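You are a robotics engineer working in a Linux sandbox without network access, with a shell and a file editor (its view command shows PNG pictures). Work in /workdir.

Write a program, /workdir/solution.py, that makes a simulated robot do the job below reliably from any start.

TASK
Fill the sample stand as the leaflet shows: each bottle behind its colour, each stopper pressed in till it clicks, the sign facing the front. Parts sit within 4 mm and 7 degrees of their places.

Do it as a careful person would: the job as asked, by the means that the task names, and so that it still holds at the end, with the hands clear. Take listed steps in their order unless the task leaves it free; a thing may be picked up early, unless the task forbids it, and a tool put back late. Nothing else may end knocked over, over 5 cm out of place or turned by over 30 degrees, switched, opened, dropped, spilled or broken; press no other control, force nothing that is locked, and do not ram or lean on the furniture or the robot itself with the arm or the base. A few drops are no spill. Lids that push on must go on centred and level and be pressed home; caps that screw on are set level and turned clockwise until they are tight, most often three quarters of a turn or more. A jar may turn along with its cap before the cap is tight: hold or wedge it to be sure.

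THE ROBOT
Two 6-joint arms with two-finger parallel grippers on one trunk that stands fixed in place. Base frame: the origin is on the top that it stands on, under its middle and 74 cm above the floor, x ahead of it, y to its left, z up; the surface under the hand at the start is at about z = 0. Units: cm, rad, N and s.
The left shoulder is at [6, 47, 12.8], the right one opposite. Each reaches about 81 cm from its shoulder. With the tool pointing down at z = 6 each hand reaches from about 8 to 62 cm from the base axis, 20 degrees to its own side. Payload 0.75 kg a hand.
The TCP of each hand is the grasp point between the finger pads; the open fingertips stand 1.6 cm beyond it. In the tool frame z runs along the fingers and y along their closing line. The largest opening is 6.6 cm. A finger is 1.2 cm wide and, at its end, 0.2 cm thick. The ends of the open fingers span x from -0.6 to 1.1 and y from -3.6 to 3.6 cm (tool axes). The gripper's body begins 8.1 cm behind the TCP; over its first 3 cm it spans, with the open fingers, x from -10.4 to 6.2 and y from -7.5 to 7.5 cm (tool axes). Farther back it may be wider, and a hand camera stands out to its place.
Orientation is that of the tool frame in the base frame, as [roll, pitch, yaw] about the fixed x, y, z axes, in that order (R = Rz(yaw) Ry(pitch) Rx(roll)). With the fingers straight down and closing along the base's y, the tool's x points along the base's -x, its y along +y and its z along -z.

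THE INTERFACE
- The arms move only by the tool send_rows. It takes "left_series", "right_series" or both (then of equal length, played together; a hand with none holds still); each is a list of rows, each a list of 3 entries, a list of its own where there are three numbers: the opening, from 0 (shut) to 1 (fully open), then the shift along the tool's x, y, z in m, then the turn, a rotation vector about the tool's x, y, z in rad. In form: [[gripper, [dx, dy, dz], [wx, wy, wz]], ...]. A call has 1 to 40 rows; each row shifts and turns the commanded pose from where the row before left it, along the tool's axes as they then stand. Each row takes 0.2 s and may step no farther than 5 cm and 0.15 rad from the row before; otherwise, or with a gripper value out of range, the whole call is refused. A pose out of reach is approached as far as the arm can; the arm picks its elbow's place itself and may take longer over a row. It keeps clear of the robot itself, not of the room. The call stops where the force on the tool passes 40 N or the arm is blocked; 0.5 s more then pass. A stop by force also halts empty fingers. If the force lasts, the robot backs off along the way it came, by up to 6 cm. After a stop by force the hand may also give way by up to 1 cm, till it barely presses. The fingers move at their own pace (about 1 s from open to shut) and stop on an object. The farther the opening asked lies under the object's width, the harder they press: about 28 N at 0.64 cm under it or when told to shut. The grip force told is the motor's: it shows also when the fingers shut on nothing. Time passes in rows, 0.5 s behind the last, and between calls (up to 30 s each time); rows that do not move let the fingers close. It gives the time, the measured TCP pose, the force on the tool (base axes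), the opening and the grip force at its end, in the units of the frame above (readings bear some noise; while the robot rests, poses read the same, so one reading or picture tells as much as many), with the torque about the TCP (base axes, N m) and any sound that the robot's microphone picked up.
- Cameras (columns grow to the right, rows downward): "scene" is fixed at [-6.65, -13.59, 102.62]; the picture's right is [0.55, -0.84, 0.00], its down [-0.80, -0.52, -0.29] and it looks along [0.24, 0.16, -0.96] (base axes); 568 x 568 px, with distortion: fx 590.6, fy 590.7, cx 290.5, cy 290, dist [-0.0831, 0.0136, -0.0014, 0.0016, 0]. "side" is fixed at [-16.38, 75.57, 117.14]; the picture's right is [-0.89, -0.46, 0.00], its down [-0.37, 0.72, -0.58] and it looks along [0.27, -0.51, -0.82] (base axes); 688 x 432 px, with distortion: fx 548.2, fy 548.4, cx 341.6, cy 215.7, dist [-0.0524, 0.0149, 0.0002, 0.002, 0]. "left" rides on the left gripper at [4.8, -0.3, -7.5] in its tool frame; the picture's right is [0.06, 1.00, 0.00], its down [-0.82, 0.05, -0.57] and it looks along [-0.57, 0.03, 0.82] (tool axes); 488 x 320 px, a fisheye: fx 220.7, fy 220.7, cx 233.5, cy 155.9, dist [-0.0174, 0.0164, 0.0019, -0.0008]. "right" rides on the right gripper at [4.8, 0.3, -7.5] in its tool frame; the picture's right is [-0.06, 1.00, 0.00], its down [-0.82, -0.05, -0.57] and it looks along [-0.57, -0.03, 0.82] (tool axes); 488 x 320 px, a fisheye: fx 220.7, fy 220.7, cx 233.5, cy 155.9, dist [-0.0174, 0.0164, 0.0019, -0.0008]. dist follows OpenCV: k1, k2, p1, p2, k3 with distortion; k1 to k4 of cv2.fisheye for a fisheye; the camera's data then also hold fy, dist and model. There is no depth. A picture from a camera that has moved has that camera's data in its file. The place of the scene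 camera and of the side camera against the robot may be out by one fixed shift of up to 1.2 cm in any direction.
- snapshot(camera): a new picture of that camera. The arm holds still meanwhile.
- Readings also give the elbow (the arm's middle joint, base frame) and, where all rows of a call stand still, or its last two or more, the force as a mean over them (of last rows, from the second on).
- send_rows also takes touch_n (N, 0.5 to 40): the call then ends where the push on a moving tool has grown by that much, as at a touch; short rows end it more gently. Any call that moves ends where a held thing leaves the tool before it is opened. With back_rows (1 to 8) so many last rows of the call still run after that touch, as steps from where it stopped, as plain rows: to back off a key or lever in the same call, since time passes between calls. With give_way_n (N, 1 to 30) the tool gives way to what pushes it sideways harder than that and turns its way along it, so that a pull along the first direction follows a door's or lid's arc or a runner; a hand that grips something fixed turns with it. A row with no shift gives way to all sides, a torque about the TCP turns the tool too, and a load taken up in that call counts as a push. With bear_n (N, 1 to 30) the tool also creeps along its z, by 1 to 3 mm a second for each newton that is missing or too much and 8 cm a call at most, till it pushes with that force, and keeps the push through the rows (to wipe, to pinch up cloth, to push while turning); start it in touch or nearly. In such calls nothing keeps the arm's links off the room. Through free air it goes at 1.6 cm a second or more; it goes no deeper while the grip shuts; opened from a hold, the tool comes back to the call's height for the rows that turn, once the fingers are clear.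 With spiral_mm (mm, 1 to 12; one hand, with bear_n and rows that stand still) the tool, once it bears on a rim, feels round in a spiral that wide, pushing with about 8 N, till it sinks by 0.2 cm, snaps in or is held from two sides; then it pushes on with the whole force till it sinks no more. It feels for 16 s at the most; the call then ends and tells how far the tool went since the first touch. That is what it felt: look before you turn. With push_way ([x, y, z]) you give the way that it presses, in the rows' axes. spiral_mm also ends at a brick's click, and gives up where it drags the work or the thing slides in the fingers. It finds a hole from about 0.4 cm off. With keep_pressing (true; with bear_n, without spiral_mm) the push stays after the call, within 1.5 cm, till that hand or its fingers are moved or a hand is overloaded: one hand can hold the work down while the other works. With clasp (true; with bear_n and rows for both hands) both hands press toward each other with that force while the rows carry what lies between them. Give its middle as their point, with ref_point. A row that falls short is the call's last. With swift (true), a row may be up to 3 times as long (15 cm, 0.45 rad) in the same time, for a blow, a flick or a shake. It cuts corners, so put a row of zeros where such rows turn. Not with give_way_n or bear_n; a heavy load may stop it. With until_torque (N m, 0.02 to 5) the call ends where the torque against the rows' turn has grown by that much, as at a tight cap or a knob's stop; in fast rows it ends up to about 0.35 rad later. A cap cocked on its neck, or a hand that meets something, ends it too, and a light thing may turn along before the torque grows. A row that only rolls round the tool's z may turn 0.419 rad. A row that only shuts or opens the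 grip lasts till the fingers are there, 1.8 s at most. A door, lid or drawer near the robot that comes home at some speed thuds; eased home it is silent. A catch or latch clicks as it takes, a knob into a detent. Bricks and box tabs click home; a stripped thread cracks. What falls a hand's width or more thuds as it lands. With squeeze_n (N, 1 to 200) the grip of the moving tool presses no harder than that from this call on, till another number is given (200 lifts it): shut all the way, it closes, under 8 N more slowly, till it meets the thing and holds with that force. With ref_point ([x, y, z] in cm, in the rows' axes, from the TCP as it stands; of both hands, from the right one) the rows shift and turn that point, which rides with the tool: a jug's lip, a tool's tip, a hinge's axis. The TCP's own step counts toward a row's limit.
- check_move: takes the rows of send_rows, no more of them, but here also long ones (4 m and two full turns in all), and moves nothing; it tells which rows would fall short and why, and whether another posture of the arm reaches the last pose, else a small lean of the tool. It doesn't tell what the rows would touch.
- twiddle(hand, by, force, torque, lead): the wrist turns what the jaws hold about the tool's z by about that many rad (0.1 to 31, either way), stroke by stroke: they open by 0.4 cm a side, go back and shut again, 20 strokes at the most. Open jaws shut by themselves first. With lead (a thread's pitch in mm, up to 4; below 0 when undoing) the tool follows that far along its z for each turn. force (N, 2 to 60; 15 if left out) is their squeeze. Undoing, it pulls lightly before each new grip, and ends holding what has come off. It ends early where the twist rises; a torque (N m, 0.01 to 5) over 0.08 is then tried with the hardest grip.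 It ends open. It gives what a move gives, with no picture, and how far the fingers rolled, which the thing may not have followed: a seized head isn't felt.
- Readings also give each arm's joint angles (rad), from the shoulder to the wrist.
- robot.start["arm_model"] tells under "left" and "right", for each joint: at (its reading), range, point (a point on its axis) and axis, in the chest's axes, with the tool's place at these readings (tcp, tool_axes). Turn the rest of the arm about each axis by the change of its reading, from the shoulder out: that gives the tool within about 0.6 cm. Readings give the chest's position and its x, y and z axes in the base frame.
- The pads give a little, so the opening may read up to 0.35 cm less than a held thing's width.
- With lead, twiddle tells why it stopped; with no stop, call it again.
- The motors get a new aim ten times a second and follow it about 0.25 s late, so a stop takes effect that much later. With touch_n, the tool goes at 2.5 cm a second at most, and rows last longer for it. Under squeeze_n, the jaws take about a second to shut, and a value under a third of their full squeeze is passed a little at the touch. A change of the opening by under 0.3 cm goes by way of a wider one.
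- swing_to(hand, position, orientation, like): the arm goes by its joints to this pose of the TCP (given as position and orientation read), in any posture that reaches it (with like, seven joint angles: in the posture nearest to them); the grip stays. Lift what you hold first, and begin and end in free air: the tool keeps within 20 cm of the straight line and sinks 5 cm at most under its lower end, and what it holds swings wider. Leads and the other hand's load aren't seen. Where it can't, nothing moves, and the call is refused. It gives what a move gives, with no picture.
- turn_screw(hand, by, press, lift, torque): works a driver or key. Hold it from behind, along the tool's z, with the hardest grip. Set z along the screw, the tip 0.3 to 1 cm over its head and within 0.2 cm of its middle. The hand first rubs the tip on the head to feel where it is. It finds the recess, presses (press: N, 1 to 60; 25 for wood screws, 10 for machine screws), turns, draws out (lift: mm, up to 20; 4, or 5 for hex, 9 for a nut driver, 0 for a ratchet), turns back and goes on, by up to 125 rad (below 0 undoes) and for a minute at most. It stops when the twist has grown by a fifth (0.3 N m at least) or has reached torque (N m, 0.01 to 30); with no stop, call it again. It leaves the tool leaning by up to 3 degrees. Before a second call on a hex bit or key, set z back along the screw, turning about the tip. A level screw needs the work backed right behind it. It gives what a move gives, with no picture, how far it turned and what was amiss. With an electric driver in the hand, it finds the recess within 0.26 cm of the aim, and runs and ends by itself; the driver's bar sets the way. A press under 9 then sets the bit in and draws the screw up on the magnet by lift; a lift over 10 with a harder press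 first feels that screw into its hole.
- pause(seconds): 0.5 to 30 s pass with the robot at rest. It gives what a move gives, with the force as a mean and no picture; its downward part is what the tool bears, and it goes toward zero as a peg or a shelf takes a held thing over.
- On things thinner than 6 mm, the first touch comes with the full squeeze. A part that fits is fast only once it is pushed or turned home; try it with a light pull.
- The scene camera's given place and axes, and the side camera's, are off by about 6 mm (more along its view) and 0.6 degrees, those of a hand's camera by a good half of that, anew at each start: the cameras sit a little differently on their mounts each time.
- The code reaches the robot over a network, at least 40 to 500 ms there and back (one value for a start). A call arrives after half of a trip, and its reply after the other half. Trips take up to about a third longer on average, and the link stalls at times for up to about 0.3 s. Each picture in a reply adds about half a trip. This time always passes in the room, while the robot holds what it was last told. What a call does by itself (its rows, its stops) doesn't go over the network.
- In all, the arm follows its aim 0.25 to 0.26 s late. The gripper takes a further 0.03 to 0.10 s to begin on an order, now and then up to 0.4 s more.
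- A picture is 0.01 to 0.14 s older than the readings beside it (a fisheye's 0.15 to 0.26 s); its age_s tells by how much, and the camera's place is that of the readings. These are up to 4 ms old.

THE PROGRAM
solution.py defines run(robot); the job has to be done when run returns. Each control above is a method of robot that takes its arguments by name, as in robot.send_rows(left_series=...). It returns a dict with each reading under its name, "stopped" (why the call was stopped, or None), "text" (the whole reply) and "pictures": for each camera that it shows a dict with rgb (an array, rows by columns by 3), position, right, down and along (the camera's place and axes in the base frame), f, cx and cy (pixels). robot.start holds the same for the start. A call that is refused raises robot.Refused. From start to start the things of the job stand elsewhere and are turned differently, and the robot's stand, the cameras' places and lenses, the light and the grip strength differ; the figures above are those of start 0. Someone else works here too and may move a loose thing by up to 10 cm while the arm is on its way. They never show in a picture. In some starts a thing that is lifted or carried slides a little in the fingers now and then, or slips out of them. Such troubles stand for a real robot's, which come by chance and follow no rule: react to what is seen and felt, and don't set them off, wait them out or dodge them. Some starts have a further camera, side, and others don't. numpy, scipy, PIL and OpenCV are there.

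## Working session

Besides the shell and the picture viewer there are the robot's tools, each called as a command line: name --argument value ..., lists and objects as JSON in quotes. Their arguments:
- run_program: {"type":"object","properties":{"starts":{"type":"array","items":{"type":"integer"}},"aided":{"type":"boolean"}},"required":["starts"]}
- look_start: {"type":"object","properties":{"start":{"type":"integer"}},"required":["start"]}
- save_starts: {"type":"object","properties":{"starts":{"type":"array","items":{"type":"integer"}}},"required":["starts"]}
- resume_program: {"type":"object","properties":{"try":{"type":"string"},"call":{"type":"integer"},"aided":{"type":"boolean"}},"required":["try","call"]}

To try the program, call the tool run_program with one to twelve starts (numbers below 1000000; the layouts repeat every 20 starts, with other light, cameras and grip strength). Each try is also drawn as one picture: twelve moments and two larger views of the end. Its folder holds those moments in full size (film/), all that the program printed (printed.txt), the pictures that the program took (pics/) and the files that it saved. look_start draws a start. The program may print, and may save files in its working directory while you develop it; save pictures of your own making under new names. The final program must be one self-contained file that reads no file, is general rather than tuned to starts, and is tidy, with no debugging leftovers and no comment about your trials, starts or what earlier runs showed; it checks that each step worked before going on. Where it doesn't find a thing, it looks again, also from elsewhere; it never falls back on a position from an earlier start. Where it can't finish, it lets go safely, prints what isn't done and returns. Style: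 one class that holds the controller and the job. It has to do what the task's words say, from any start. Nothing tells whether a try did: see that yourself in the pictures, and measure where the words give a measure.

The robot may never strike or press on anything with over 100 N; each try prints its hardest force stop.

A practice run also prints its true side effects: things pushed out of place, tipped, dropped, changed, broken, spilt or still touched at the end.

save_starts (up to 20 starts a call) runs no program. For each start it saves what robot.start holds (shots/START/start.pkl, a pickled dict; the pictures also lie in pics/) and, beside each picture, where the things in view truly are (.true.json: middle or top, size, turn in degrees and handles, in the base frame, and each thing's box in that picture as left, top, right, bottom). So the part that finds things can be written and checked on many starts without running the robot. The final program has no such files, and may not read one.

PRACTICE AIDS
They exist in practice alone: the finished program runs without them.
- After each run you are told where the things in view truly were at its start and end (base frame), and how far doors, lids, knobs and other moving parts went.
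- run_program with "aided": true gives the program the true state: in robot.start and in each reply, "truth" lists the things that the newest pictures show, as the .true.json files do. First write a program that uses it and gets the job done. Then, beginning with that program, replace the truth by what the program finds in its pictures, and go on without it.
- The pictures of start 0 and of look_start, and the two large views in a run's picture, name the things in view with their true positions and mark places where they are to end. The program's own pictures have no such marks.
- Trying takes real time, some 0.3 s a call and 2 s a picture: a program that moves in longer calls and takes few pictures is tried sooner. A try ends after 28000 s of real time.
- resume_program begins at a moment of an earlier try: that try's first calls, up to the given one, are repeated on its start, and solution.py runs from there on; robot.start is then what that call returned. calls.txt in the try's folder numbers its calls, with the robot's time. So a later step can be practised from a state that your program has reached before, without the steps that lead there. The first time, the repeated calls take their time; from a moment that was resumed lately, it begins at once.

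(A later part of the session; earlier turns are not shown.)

View /workdir/v/sc2.png

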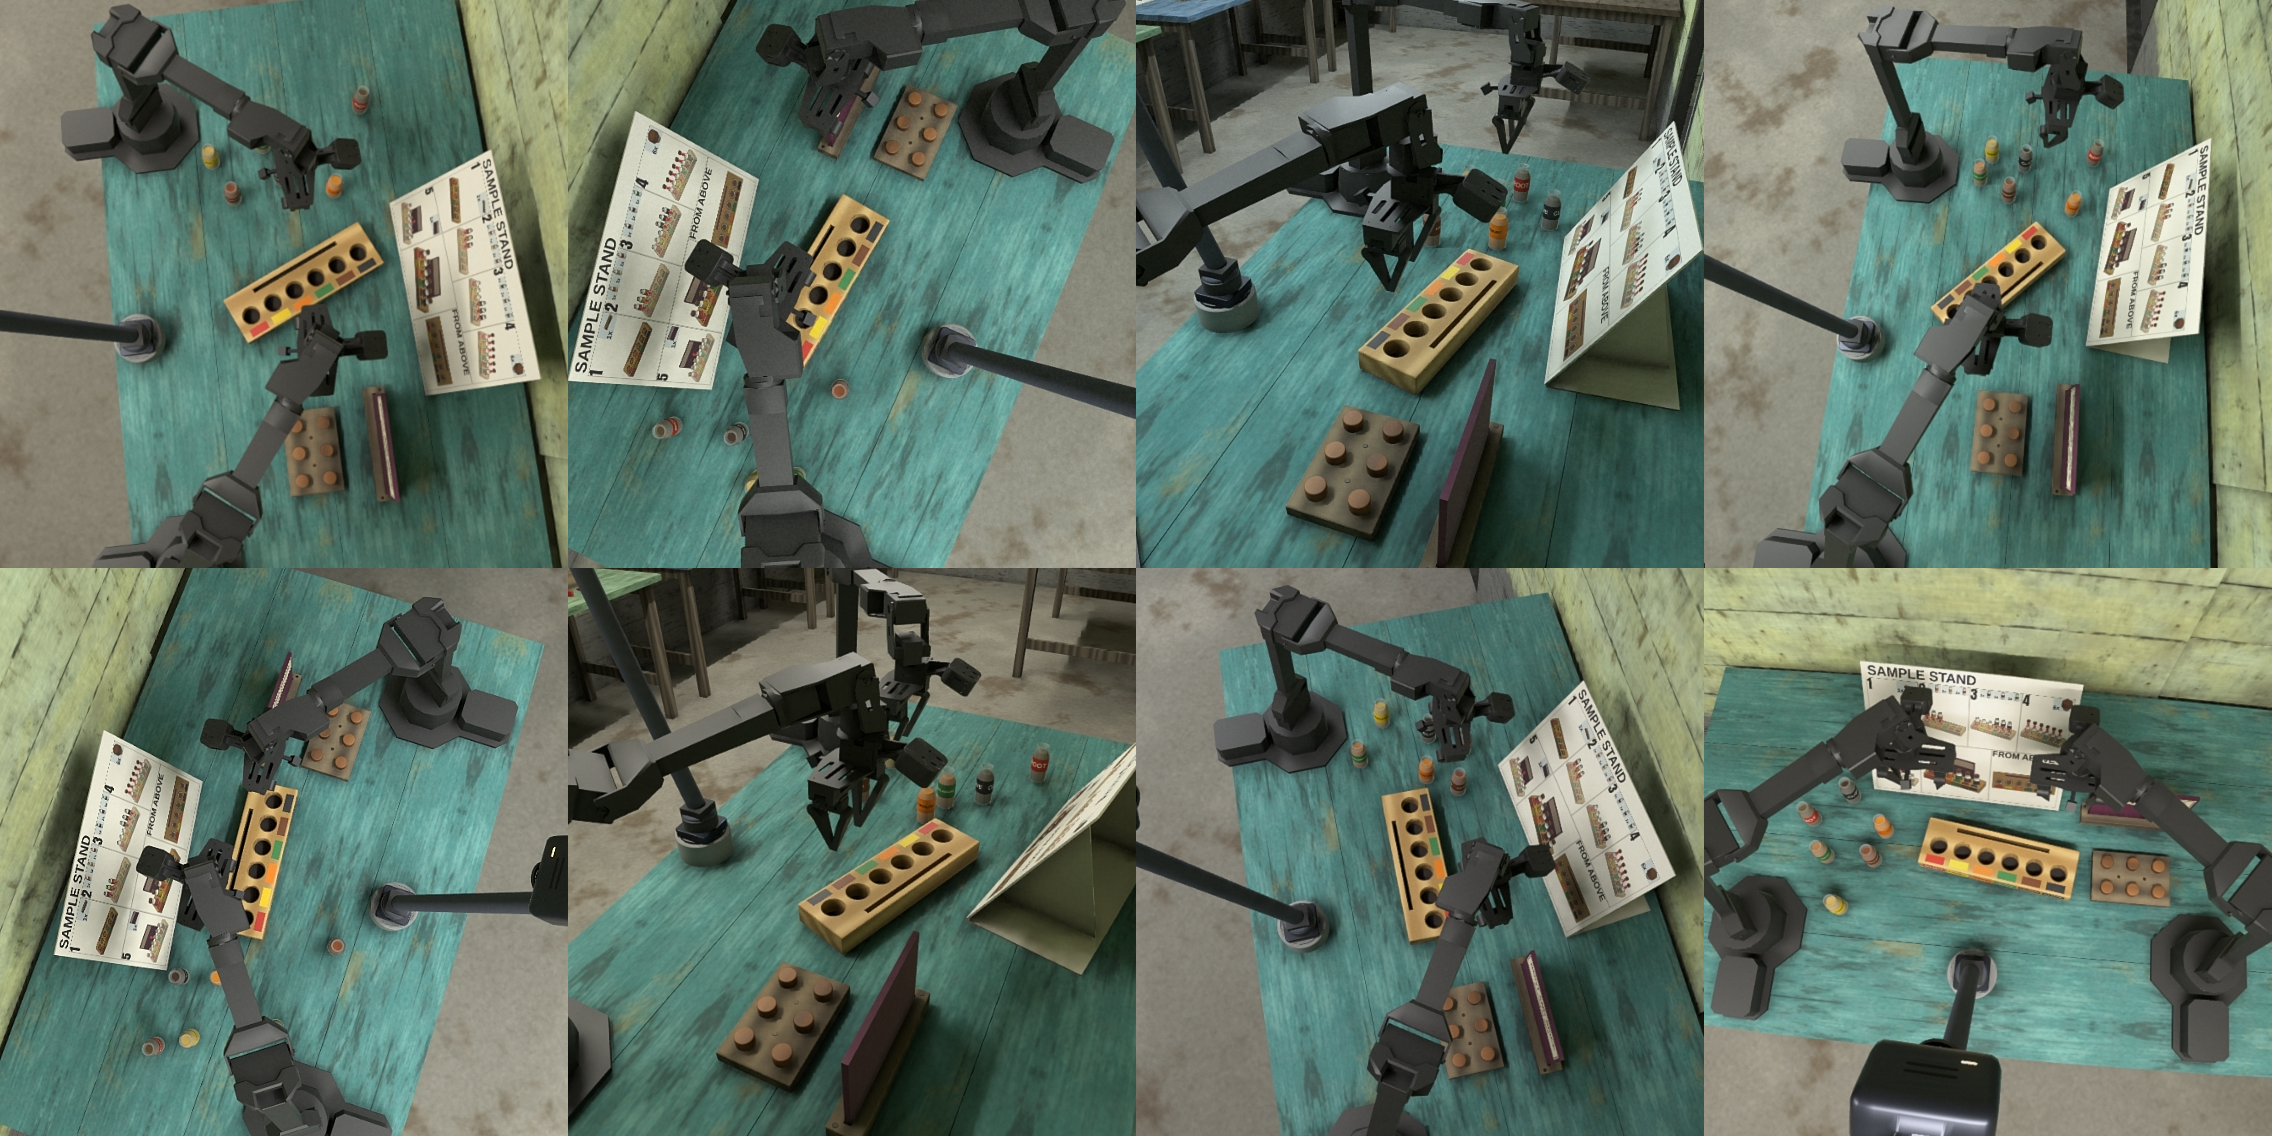

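View /workdir/v/h0.png

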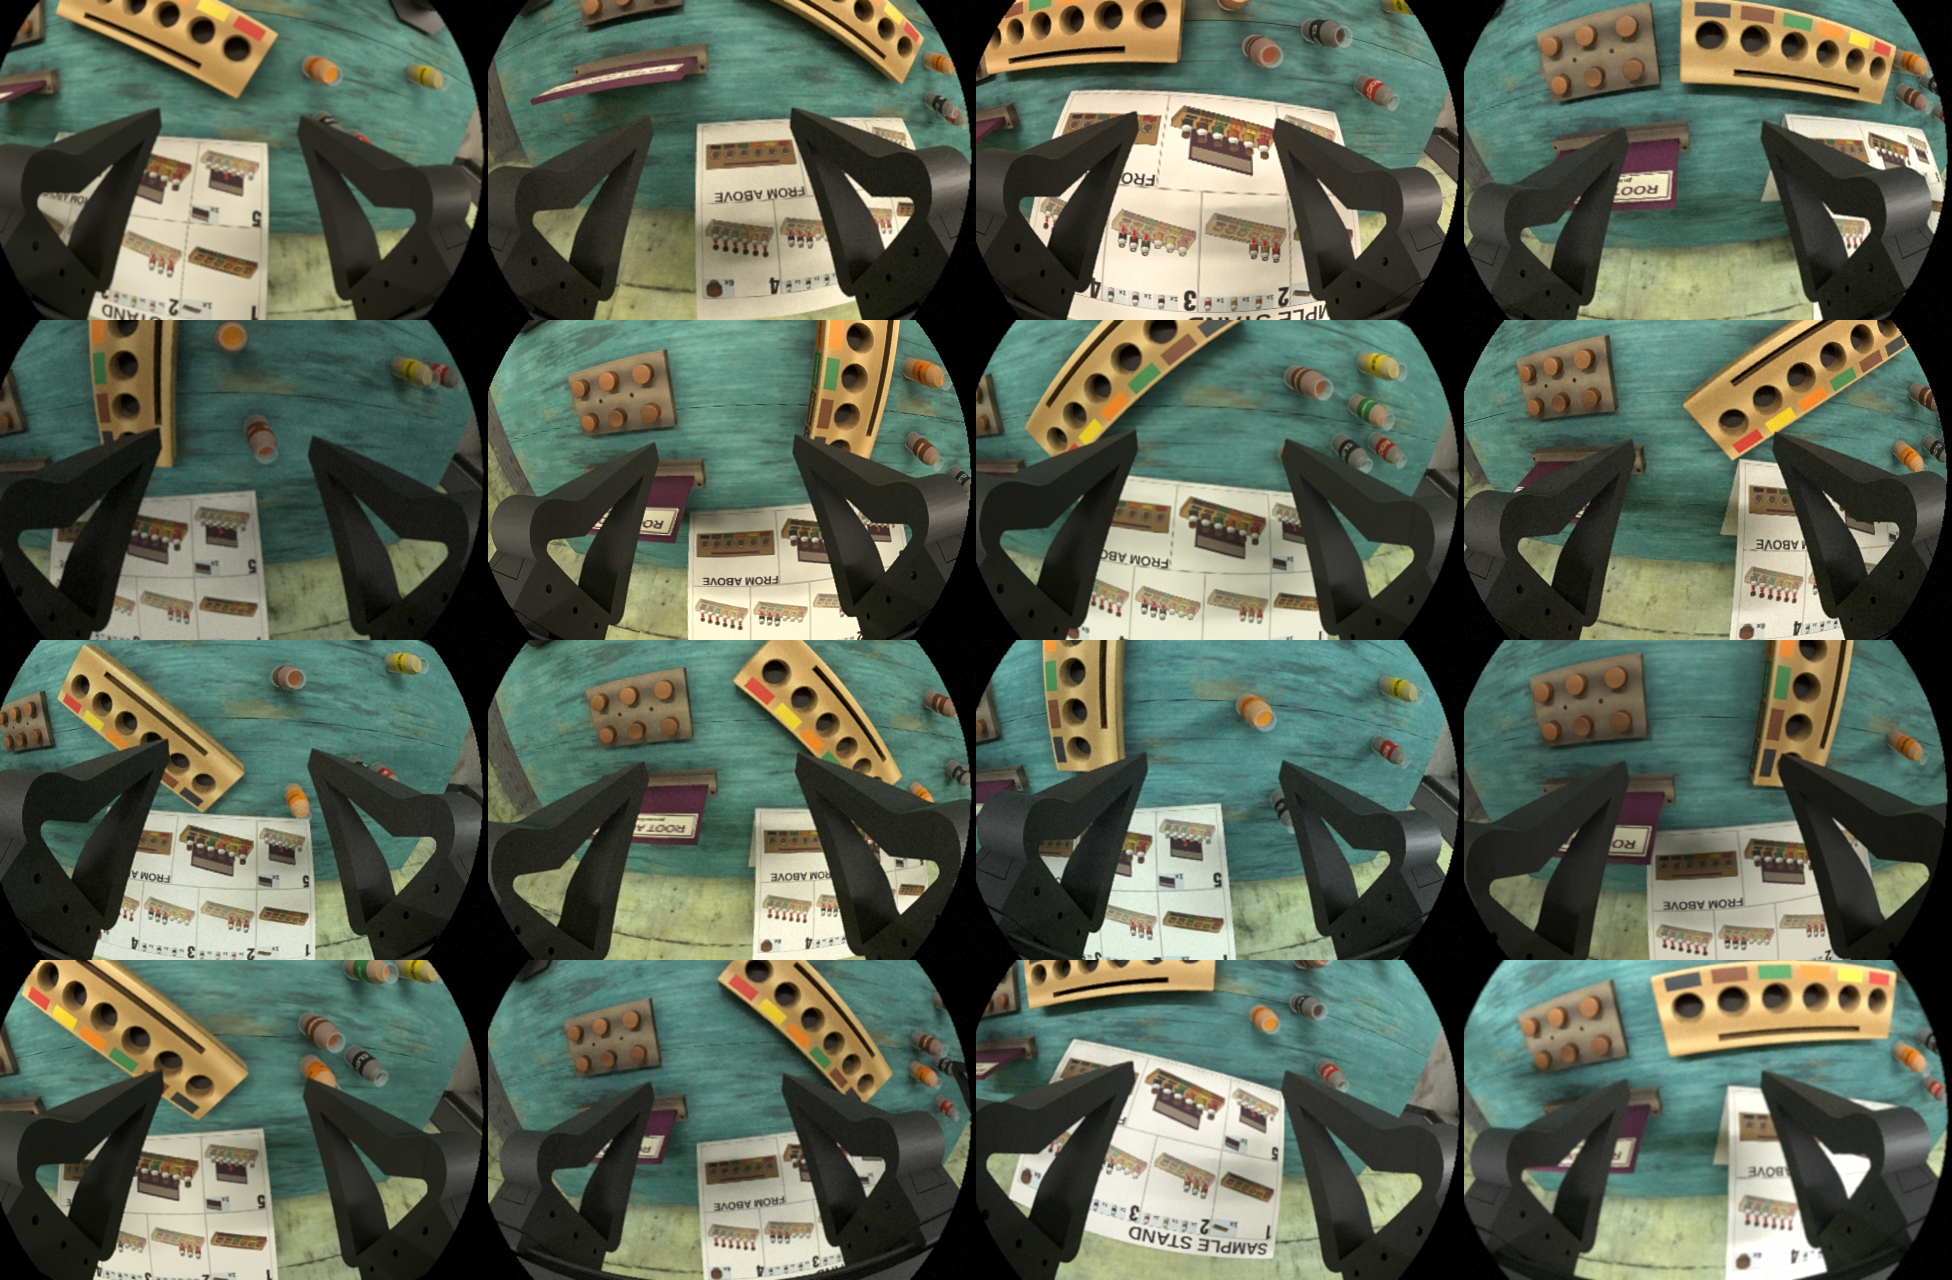

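```bash
cd /workdir; mkdir -p dev; cat > dev/base.py <<'EOF'
import numpy as np, cv2, pickle, time
from scipy.spatial.transform import Rotation as Rot
def rpy2R(a): return Rot.from_euler('xyz',a).as_matrix()
def R2rpy(R): return Rot.from_matrix(R).as_euler('xyz')
def Rz(a): return Rot.from_rotvec([0,0,a]).as_matrix()
def Ry(a): return Rot.from_rotvec([0,a,0]).as_matrix()
DOWN=np.diag([-1.,1,-1])
def tool(yaw,pitch=0): return Rz(np.radians(yaw))@Ry(-np.radians(pitch))@DOWN
class X:
    def __init__(s,robot):
        s.r=robot; s.last=robot.start; s.log=[]; s.cmd={}; s.g={'left':1.,'right':1.}
        for h in s.g: s.cmd[h]=s.pose(h)
    def pose(s,h): return np.array(s.last[h+'_position']),rpy2R(s.last[h+'_orientation'])
    def rows(s,h,p,R,g=None,step=2.5,astep=0.12,hold=0):
        p0,R0=s.cmd[h]; p=np.array(p,float)
        if g is not None: s.g[h]=g
        w=Rot.from_matrix(R0.T@R).as_rotvec()
        n=int(max(1,np.ceil(np.linalg.norm(p-p0)/step),np.ceil(np.linalg.norm(w)/astep)))
        out=[];Rk=R0
        for i in range(n):
            out.append([s.g[h],(Rk.T@(p-p0)/n/100).tolist(),(w/n).tolist()]); Rk=Rk@Rot.from_rotvec(w/n).as_matrix()
        out+=[[s.g[h],[0,0,0],[0,0,0]]]*hold
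        s.cmd[h]=(p,R)
        return out
    def move(s,h,p,R,g=None,step=2.5,hold=0,**k):
        rows=s.rows(h,p,R,g,step,hold=hold)
        for i in range(0,len(rows),40):
            s.last=s.r.send_rows(**{h+'_series':rows[i:i+40]},**k)
        s.show(h)
        return s.last
    def show(s,h):
        q,Q=s.pose(h); p,R=s.cmd[h]; L=s.last
        print(h,'t',L['t'],'cmd',np.round(p,2),'err',np.round(q-p,2),'rot',np.round(np.degrees(Rot.from_matrix(Q@R.T).as_rotvec()),1),'F',L[h+'_wrist_force'],'w',L[h+'_width'],L[h+'_gripper_force'],'stop',L['stopped'],list(L.get('pictures',{})))
    def snap(s,c):
        r=s.r.snapshot(camera=c); s.log.append(r); return r
    def save(s): pickle.dump(s.log,open('log.pkl','wb'))
EOF
cat > dev/e1.py <<'EOF'
def run(robot):
    x=X(robot)
    print([m for m in dir(robot) if not m.startswith('_')])
    r=x.move('right',[30,-35,28],tool(0)); print(r['text']); print(r.keys())
    r=x.snap('right'); print(r['text'],r.keys())
    x.move('left',[32,10,24],tool(0,25)); x.snap('left')
    x.move('left',[38,12,22],tool(0,25)); x.snap('left')
    x.move('left',[38,-4,22],tool(0,25)); x.snap('left')
    x.move('left',[36,4,14],tool(0,25)); x.snap('left')
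    x.move('left',[22,5,16],tool(0,0)); x.snap('left')
    x.move('left',[14,7,10],tool(-25,0)); x.snap('left')
    x.move('left',[22,29,16],tool(0,0)); x.snap('left')
    x.move('left',[28.4,29.1,12],tool(0,0)); x.snap('left')
    x.move('left',[28.4,29.1,12],tool(0,0),g=0.5,hold=4); x.snap('left')
    x.move('left',[28.4,29.1,12],tool(0,0),g=0,hold=4); x.snap('left')
    x.move('left',[28.4,29.1,22],tool(0,0),g=1)
    x.move('right',[18,-27,22],tool(0)); x.snap('right')
    x.move('right',[15.2,-27,9],tool(0)); x.snap('right')
    x.snap('scene')
    for i in range(3):
        x.last=robot.send_rows(right_series=[[1,[0,0,0],[0,0,0]]]*2); x.show('right')
    r=robot.check_move(right_series=[[1,[0,0,-0.1],[0,0,0]],[1,[0,0,0],[0,0,3]]]); print(r)
    x.save()
EOF
cat dev/base.py dev/e1.py > solution.py
```

```text
(no output)
```

run_program --starts '[0]' --aided true

```text
start 0: the program ran to its end; ended at 36 s after 32 calls; force stops 0; side effects: none; picture: runs/002_start0/film.png
truly, at the start (base frame, cm): sample stand middle [22.5, 5.5, 2.0], turned -115.0 degrees; root bottle middle [38.9, 39.2, 4.1], turned 3.0 degrees; ginger bottle middle [24.3, 48.9, 4.1], turned 22.0 degrees; turmeric bottle middle [28.4, 29.1, 4.1], turned -13.0 degrees; galangal bottle middle [3.0, 29.1, 4.1], turned -30.0 degrees; cinnamon bottle middle [12.3, 27.1, 4.1], turned -13.0 degrees; clove bottle middle [36.7, 32.4, 4.1], turned 65.0 degrees; market sign middle [32.0, -27.0, 7.7], turned -90.0 degrees; cork stopper middle [15.2, -21.5, 2.0], turned -90.0 degrees; cork stopper middle [20.8, -21.5, 2.0], turned -90.0 degrees; cork stopper middle [15.2, -27.0, 2.0], turned -90.0 degrees; cork stopper middle [20.8, -27.0, 2.0], turned -90.0 degrees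; cork stopper middle [15.2, -32.5, 2.0], turned -90.0 degrees; cork stopper middle [20.8, -32.5, 2.0], turned -90.0 degrees; stand leaflet middle [52.1, 3.3, 13.3], turned -88.0 degrees
truly, at the end (base frame, cm): sample stand middle [22.5, 5.5, 2.0], turned -115.0 degrees; root bottle middle [38.9, 39.2, 4.1], turned 3.0 degrees; ginger bottle middle [24.3, 48.9, 4.1], turned 22.0 degrees; turmeric bottle middle [28.4, 29.1, 4.1], turned -13.0 degrees; galangal bottle middle [3.0, 29.1, 4.1], turned -30.0 degrees; cinnamon bottle middle [12.3, 27.1, 4.1], turned -13.0 degrees; clove bottle middle [36.7, 32.4, 4.1], turned 65.0 degrees; market sign middle [32.0, -27.0, 7.7], turned -90.0 degrees; cork stopper middle [15.2, -21.5, 2.0], turned -90.0 degrees; cork stopper middle [20.8, -21.5, 2.0], turned -90.0 degrees; cork stopper middle [15.2, -27.0, 2.0], turned -90.0 degrees; cork stopper middle [20.8, -27.0, 2.0], turned -90.0 degrees; cork stopper middle [15.2, -32.5, 2.0], turned -90.0 degrees; cork stopper middle [20.8, -32.5, 2.0], turned -90.0 degrees; stand leaflet middle [52.1, 3.3, 13.3], turned -88.0 degrees
ght t 36.0 cmd [ 15.2 -27.    9. ] err [0.23 0.12 0.19] rot [ 0.8 -0.6  0.1] F [1.1, -1.0, 1.2] w 6.61 0.0 stop None []
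{'stopped': None, 'text': 'right hand would fall short: row 2 (row 2: joint 6 at its end (1 is at the shoulder); short by 0.2 cm and 1.082 rad; another posture of the arm reaches the last pose)', 'right hand would fall short': 'row 2 (row 2: joint 6 at its end (1 is at the shoulder); short by 0.2 cm and 1.082 rad; another posture of the arm reaches the last pose)', 'truth': [{'name': 'sample stand', 'centre': [22.5, 5.5, 2.0], 'size': [33.0, 10.4, 4.0], 'yaw': -115.0, 'tilt': 0, 'foot_top_z': [0.0, 4.0]}, {'name': 'root bottle', 'centre': [38.9, 39.2, 4.1], 'size': [3.4, 3.4, 8.2], 'yaw': 3.0, 'tilt': 0, 'foot_top_z': [0.0, 8.2]}, {'name': 'ginger bottle', 'centre': [24.3, 48.9, 4.1], 'size': [3.4, 3.4, 8.2], 'yaw': 22.0, 'tilt': 0, 'foot_top_z': [0.0, 8.2]}, {'name': 'turmeric bottle', 'centre': [28.4, 29.1, 4.1], 'size': [3.4, 3.4, 8.2], 'yaw': -13.0, 'tilt': 0, 'foot_top_z': [0.0, 8.2]}, {'name': 'galangal bottle', 'centre': [3.0, 29.1, 4.1], 'size': [3.4, 3.4, 8.2], 'yaw': -30.0, 'tilt': 0, 'foot_top_z': [0.0, 8.2]}, {'name': 'cinnamon bottle', 'centre': [12.3, 27.1, 4.1], 'size': [3.4, 3.4, 8.2], 'yaw': -13.0, 'tilt': 0, 'foot_top_z': [0.0, 8.2]}, {'name': 'clove bottle', 'centre': [36.7, 32.4, 4.1], 'size': [3.4, 3.4, 8.2], 'yaw': 65.0, 'tilt': 0, 'foot_top_z': [0.0, 8.2]}, {'name': 'market sign', 'centre': [32.0, -27.0, 7.7], 'size': [20.0, 0.8, 14.5], 'yaw': -90.0, 'tilt': 0, 'foot_top_z': [0.4, 14.9]}, {'name': 'cork stopper', 'centre': [15.2, -21.5, 2.0], 'size': [2.7, 2.7, 2.6], 'yaw': -90.0, 'tilt': 0, 'foot_top_z': [0.7, 3.3]}, {'name': 'cork stopper', 'centre': [20.8, -21.5, 2.0], 'size': [2.7, 2.7, 2.6], 'yaw': -90.0, 'tilt': 0, 'foot_top_z': [0.7, 3.3]}, {'name': 'cork stopper', 'centre': [15.2, -27.0, 2.0], 'size': [2.7, 2.7, 2.6], 'yaw': -90.0, 'tilt':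 0, 'foot_top_z': [0.7, 3.3]}, {'name': 'cork stopper', 'centre': [20.8, -27.0, 2.0], 'size': [2.7, 2.7, 2.6], 'yaw': -90.0, 'tilt': 0, 'foot_top_z': [0.7, 3.3]}, {'name': 'cork stopper', 'centre': [15.2, -32.5, 2.0], 'size': [2.7, 2.7, 2.6], 'yaw': -90.0, 'tilt': 0, 'foot_top_z': [0.7, 3.3]}, {'name': 'cork stopper', 'centre': [20.8, -32.5, 2.0], 'size': [2.7, 2.7, 2.6], 'yaw': -90.0, 'tilt': 0, 'foot_top_z': [0.7, 3.3]}, {'name': 'stand leaflet', 'centre': [52.1, 3.3, 13.3], 'size': [42.0, 19.3, 26.5], 'yaw': -88.0, 'tilt': 0, 'foot_top_z': [0.0, 26.5]}], 'pictures': {}}
```

```bash
cd /workdir; ls -R runs/002_start0 | head -60; cut -c1-900 runs/002_start0/printed.txt | head -80; cat runs/002_start0/calls.txt | cut -c1-200 | head -8
```

```text
runs/002_start0:
calls.txt
film
film.png
log.pkl
pics
printed.txt
solution.py

runs/002_start0/film:
00_0s.png
01_6s.png
02_6s.png
03_13s.png
04_19s.png
05_19s.png
06_25s.png
07_25s.png
08_32s.png
09_32s.png
10_32s.png
11_36s.png

runs/002_start0/pics:
000_left.json
000_left.png
000_right.json
000_right.png
000_scene.json
000_scene.png
000_side.json
000_side.png
002_right.json
002_right.png
004_left.json
004_left.png
007_left.json
007_left.png
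009_left.json
009_left.png
011_left.json
011_left.png
014_left.json
014_left.png
016_left.json
016_left.png
019_left.json
019_left.png
021_left.json
021_left.png
023_left.json
023_left.png
026_left.json
026_left.png
029_right.json
029_right.png
032_right.json
032_right.png
033_scene.json
033_scene.png
['Refused', 'start']
right t 2.6 cmd [ 30. -35.  28.] err [ 0.03  0.07 -0.11] rot [0.5 0.1 0.2] F [3.3, 2.1, 2.2] w 6.61 0.1 stop None []
t: 2.6
left_position: [30.69, 17.49, 24.37]
left_orientation: [3.124, -0.016, 3.138]
left_wrist_force: [-0.3, 0.9, 0.2]
left_moment: [-0.03, -0.05, 0.01]
left_width: 6.61
left_gripper_force: 0.1
left_joint angles: [0.873, 0.105, 0.0, 1.389, 0.002, 1.672, 0.867]
left_elbow: [11.8, 40.1, 41.99]
right_position: [30.03, -34.93, 27.89]
right_orientation: [3.133, -0.002, -3.138]
right_wrist_force: [3.3, 2.1, 2.2]
right_moment: [-0.02, -0.03, -0.03]
right_width: 6.61
right_gripper_force: 0.1
right_joint angles: [0.459, -0.288, 0.0, 1.705, 0.009, 1.724, 0.456]
right_elbow: [3.49, -48.2, 43.3]
right joints allow a turn about the tool's z of: [2.618, -3.491]
chest position: [0.0, -0.0, 12.8]
chest axes: [[1.0, 0.0, 0.0], [0.0, 1.0, 0.0], [0.0, 0.0, 1.0]]
dict_keys(['stopped', 'text', 't', 'left_position', 'left_orientation', 'left_wrist_force', 'left_moment', 'left_width', 'left_gripper_force', 'left_joint angles', 'left_elbow', 'right_position', 'right_orientation', 'right_wrist_force', 'right_moment', 'right_width', 'right_gripper_force', 'right_joint angles', 'right_elbow', "right joints allow a turn about the tool's z of", 'chest position', 'chest axes', 'truth', 'pictures'])
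taken dict_keys(['stopped', 'text', 'taken', 'truth', 'pictures'])
left t 4.5 cmd [32. 10. 24.] err [-0.26  0.21 -0.01] rot [ 0.3  0.5 -0.3] F [-1.1, 4.4, -2.5] w 6.61 0.1 stop None []
left t 6.2 cmd [38. 12. 22.] err [-0.43  0.03  0.21] rot [0.2 0.  0.2] F [-2.1, 3.3, -1.3] w 6.61 0.0 stop None []
left t 8.6 cmd [38. -4. 22.] err [0.01 2.53 0.13] rot [0.  0.  0.2] F [-2.0, 5.4, -0.5] w 6.61 0.1 stop None []
left t 10.8 cmd [36.  4. 14.] err [-0.28  2.05 -0.72] rot [ 0.8  0.4 -0.5] F [3.3, -5.9, -0.4] w 6.61 0.1 stop None []
left t 13.1 cmd [22.  5. 16.] err [ 0.28  2.48 -0.37] rot [ 0.4 -0.5 -0.3] F [1.5, -4.2, 0.0] w 6.61 0.0 stop None []
left t 15.2 cmd [14.  7. 10.] err [ 0.27  2.49 -0.23] rot [ 0.7 -0.2  0.6] F [1.1, -4.7, -0.1] w 6.61 0.0 stop None []
left t 18.5 cmd [22. 29. 16.] err [-0.18  2.39  0.06] rot [-0.2 -0.3 -0.2] F [2.2, -3.5, 1.6] w 6.61 0.1 stop None []
left t 20.4 cmd [28.4 29.1 12. ] err [-0.5   2.66 -0.11] rot [-0.2  0.1 -0.1] F [-3.0, 1.7, -2.3] w 6.61 0.1 stop None []
left t 22.9 cmd [28.4 29.1 12. ] err [-0.32  2.6  -0.13] rot [-0.2  0.1 -0.2] F [-3.3, 1.1, -0.8] w 3.31 0.0 stop None []
left t 25.5 cmd [28.4 29.1 12. ] err [-0.32  2.54 -0.11] rot [-0.4  0.1 -0.3] F [-2.5, 0.0, -0.9] w 0.0 22.2 stop None []
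left t 27.4 cmd [28.4 29.1 22. ] err [-0.26  2.62 -0.48] rot [ 0.1  0.9 -0.2] F [-0.3, 0.0, -2.7] w 6.61 0.0 stop None []
right t 29.5 cmd [ 18. -27.  22.] err [0.11 0.02 0.16] rot [ 0.3 -0.2  0.2] F [0.7, 2.7, 1.9] w 6.61 0.2 stop None []
right t 31.8 cmd [ 15.2 -27.    9. ] err [0.28 0.14 0.33] rot [ 0.8 -0.6  0. ] F [0.8, 0.4, 2.7] w 6.61 0.0 stop None []
right t 33.7 cmd [ 15.2 -27.    9. ] err [0.24 0.15 0.22] rot [ 0.8 -0.6  0.1] F [0.7, -0.7, 1.2] w 6.61 0.1 stop None []
right t 34.9 cmd [ 15.2 -27.    9. ] err [0.23 0.13 0.2 ] rot [ 0.8 -0.6  0.1] F [0.6, -0.1, 1.4] w 6.61 0.1 stop None []
right t 36.0 cmd [ 15.2 -27.    9. ] err [0.23 0.12 0.19] rot [ 0.8 -0.6  0.1] F [1.1, -1.0, 1.2] w 6.61 0.0 stop None []
{'stopped': None, 'text': 'right hand would fall short: row 2 (row 2: joint 6 at its end (1 is at the shoulder); short by 0.2 cm and 1.082 rad; another posture of the arm reaches the last pose)', 'right hand would fall short': 'row 2 (row 2: joint 6 at its end (1 is at the shoulder); short by 0.2 cm and 1.082 rad; another posture of the arm reaches the last pose)', 'truth': [{'name': 'sample stand', 'centre': [22.5, 5.5, 2.0], 'size': [33.0, 10.4, 4.0], 'yaw': -115.0, 'tilt': 0, 'foot_top_z': [0.0, 4.0]}, {'name': 'root bottle', 'centre': [38.9, 39.2, 4.1], 'size': [3.4, 3.4, 8.2], 'yaw': 3.0, 'tilt': 0, 'foot_top_z': [0.0, 8.2]}, {'name': 'ginger bottle', 'centre': [24.3, 48.9, 4.1], 'size': [3.4, 3.4, 8.2], 'yaw': 22.0, 'tilt': 0, 'foot_top_z': [0.0, 8.2]}, {'name': 'turmeric bottle', 'centre': [28.4, 29.1, 4.1], 'size': [3.4, 3.4, 8.2], 'yaw': -13.0, 'tilt': 0, 'foot_top_z': [0.0, 8.2
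1 2.6 s send_rows
2 2.9 s snapshot
3 4.5 s send_rows
4 4.8 s snapshot
5 6.2 s send_rows
6 6.5 s snapshot
7 8.6 s send_rows
8 8.8 s snapshot
```

```bash
cd /workdir; cat > dev/mont.py <<'EOF'
import sys,cv2,numpy as np
def mont(ims,out,cols=3,sc=1.0,labels=None):
    ims=[cv2.imread(i) if isinstance(i,str) else i for i in ims]
    ims=[cv2.resize(i,None,fx=sc,fy=sc,interpolation=cv2.INTER_CUBIC if sc>1 else cv2.INTER_AREA) for i in ims]
    h=max(i.shape[0] for i in ims); w=max(i.shape[1] for i in ims)
    rows=(len(ims)+cols-1)//cols
    W=np.zeros((rows*h,cols*w,3),np.uint8)
    for k,i in enumerate(ims):
        y,x=(k//cols)*h,(k%cols)*w
        W[y:y+i.shape[0],x:x+i.shape[1]]=i
        if labels: cv2.putText(W,str(labels[k]),(x+3,y+14),0,0.45,(255,255,255),1,cv2.LINE_AA)
    cv2.imwrite(out,W)
if __name__=='__main__':
    f=sys.argv[4:]
    mont(f,sys.argv[1],int(sys.argv[2]),float(sys.argv[3]),[a.split('/')[-1][:-4] for a in f])
EOF
cd runs/002_start0/pics; python3 /workdir/dev/mont.py /workdir/v/a.png 3 1.2 004_left.png 007_left.png 009_left.png 011_left.png 014_left.png 016_left.png 019_left.png 021_left.png 023_left.png 026_left.png 029_right.png 032_right.png
```

```text
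(no output)
```

View /workdir/v/a.png

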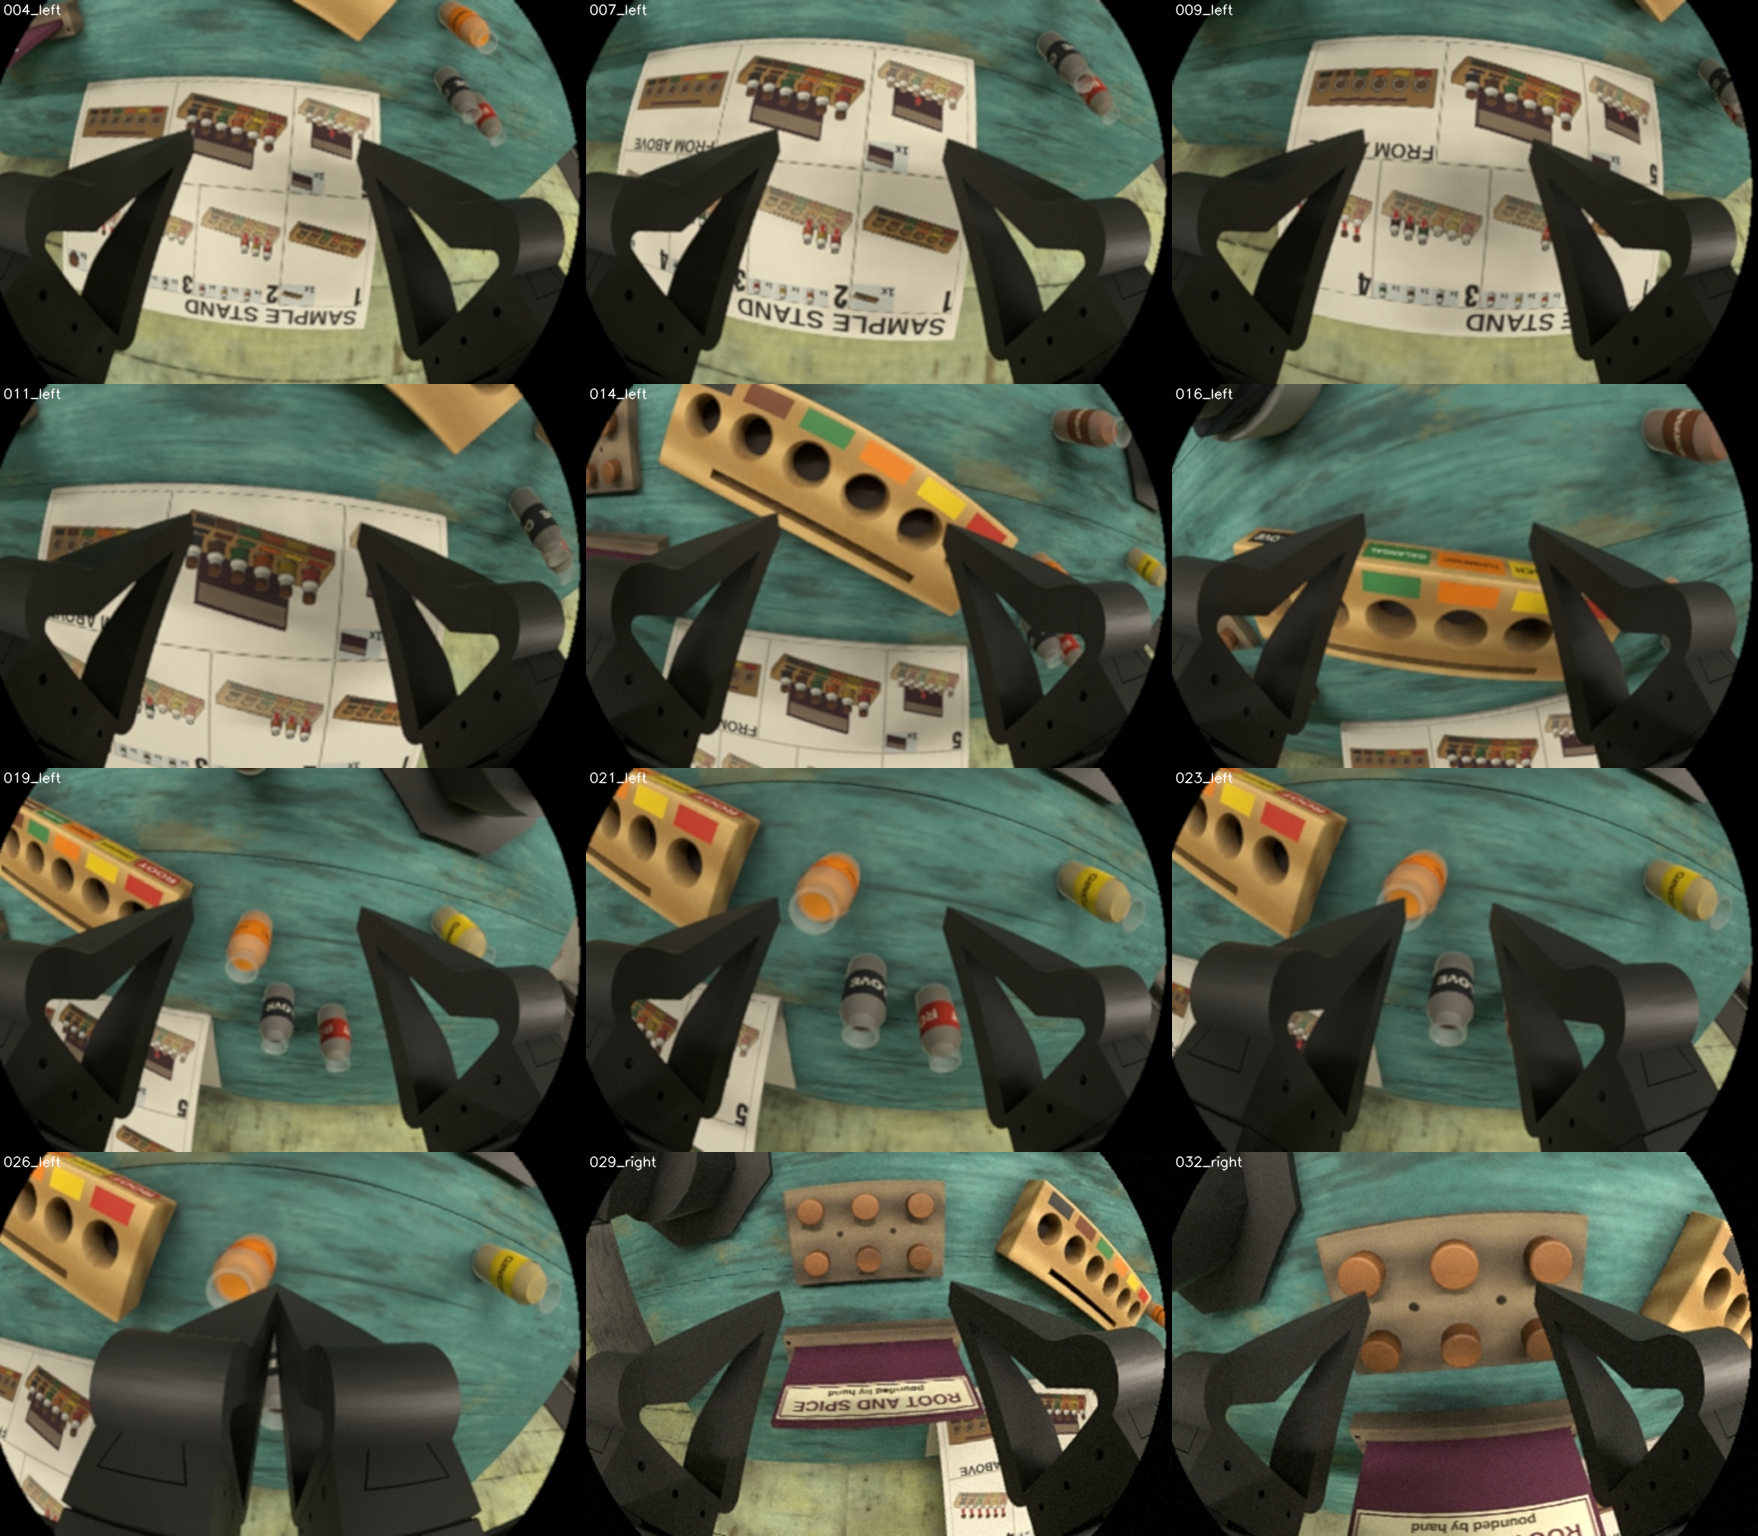

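```bash
cd /workdir; python3 -c "
import cv2,numpy as np
P='runs/002_start0/pics/'
a=cv2.imread(P+'011_left.png')[70:230,20:400]; b=cv2.imread(P+'007_left.png')[20:300,20:340]; c=cv2.imread(P+'009_left.png')[20:300,90:410]
f=lambda i,s: cv2.resize(cv2.rotate(i,cv2.ROTATE_180),None,fx=s,fy=s,interpolation=cv2.INTER_CUBIC)
a=f(a,4);b=f(b,2.375);c=f(c,2.375)
cv2.imwrite('v/a.png',np.vstack([a,np.hstack([b,c])]))
"; python3 -c "
from PIL import Image; print(Image.open('/workdir/runs/002_start0/film.png').size, Image.open('/workdir/runs/002_start0/film/00_0s.png').size)"
```

```text
(1280, 1000) (640, 400)
```

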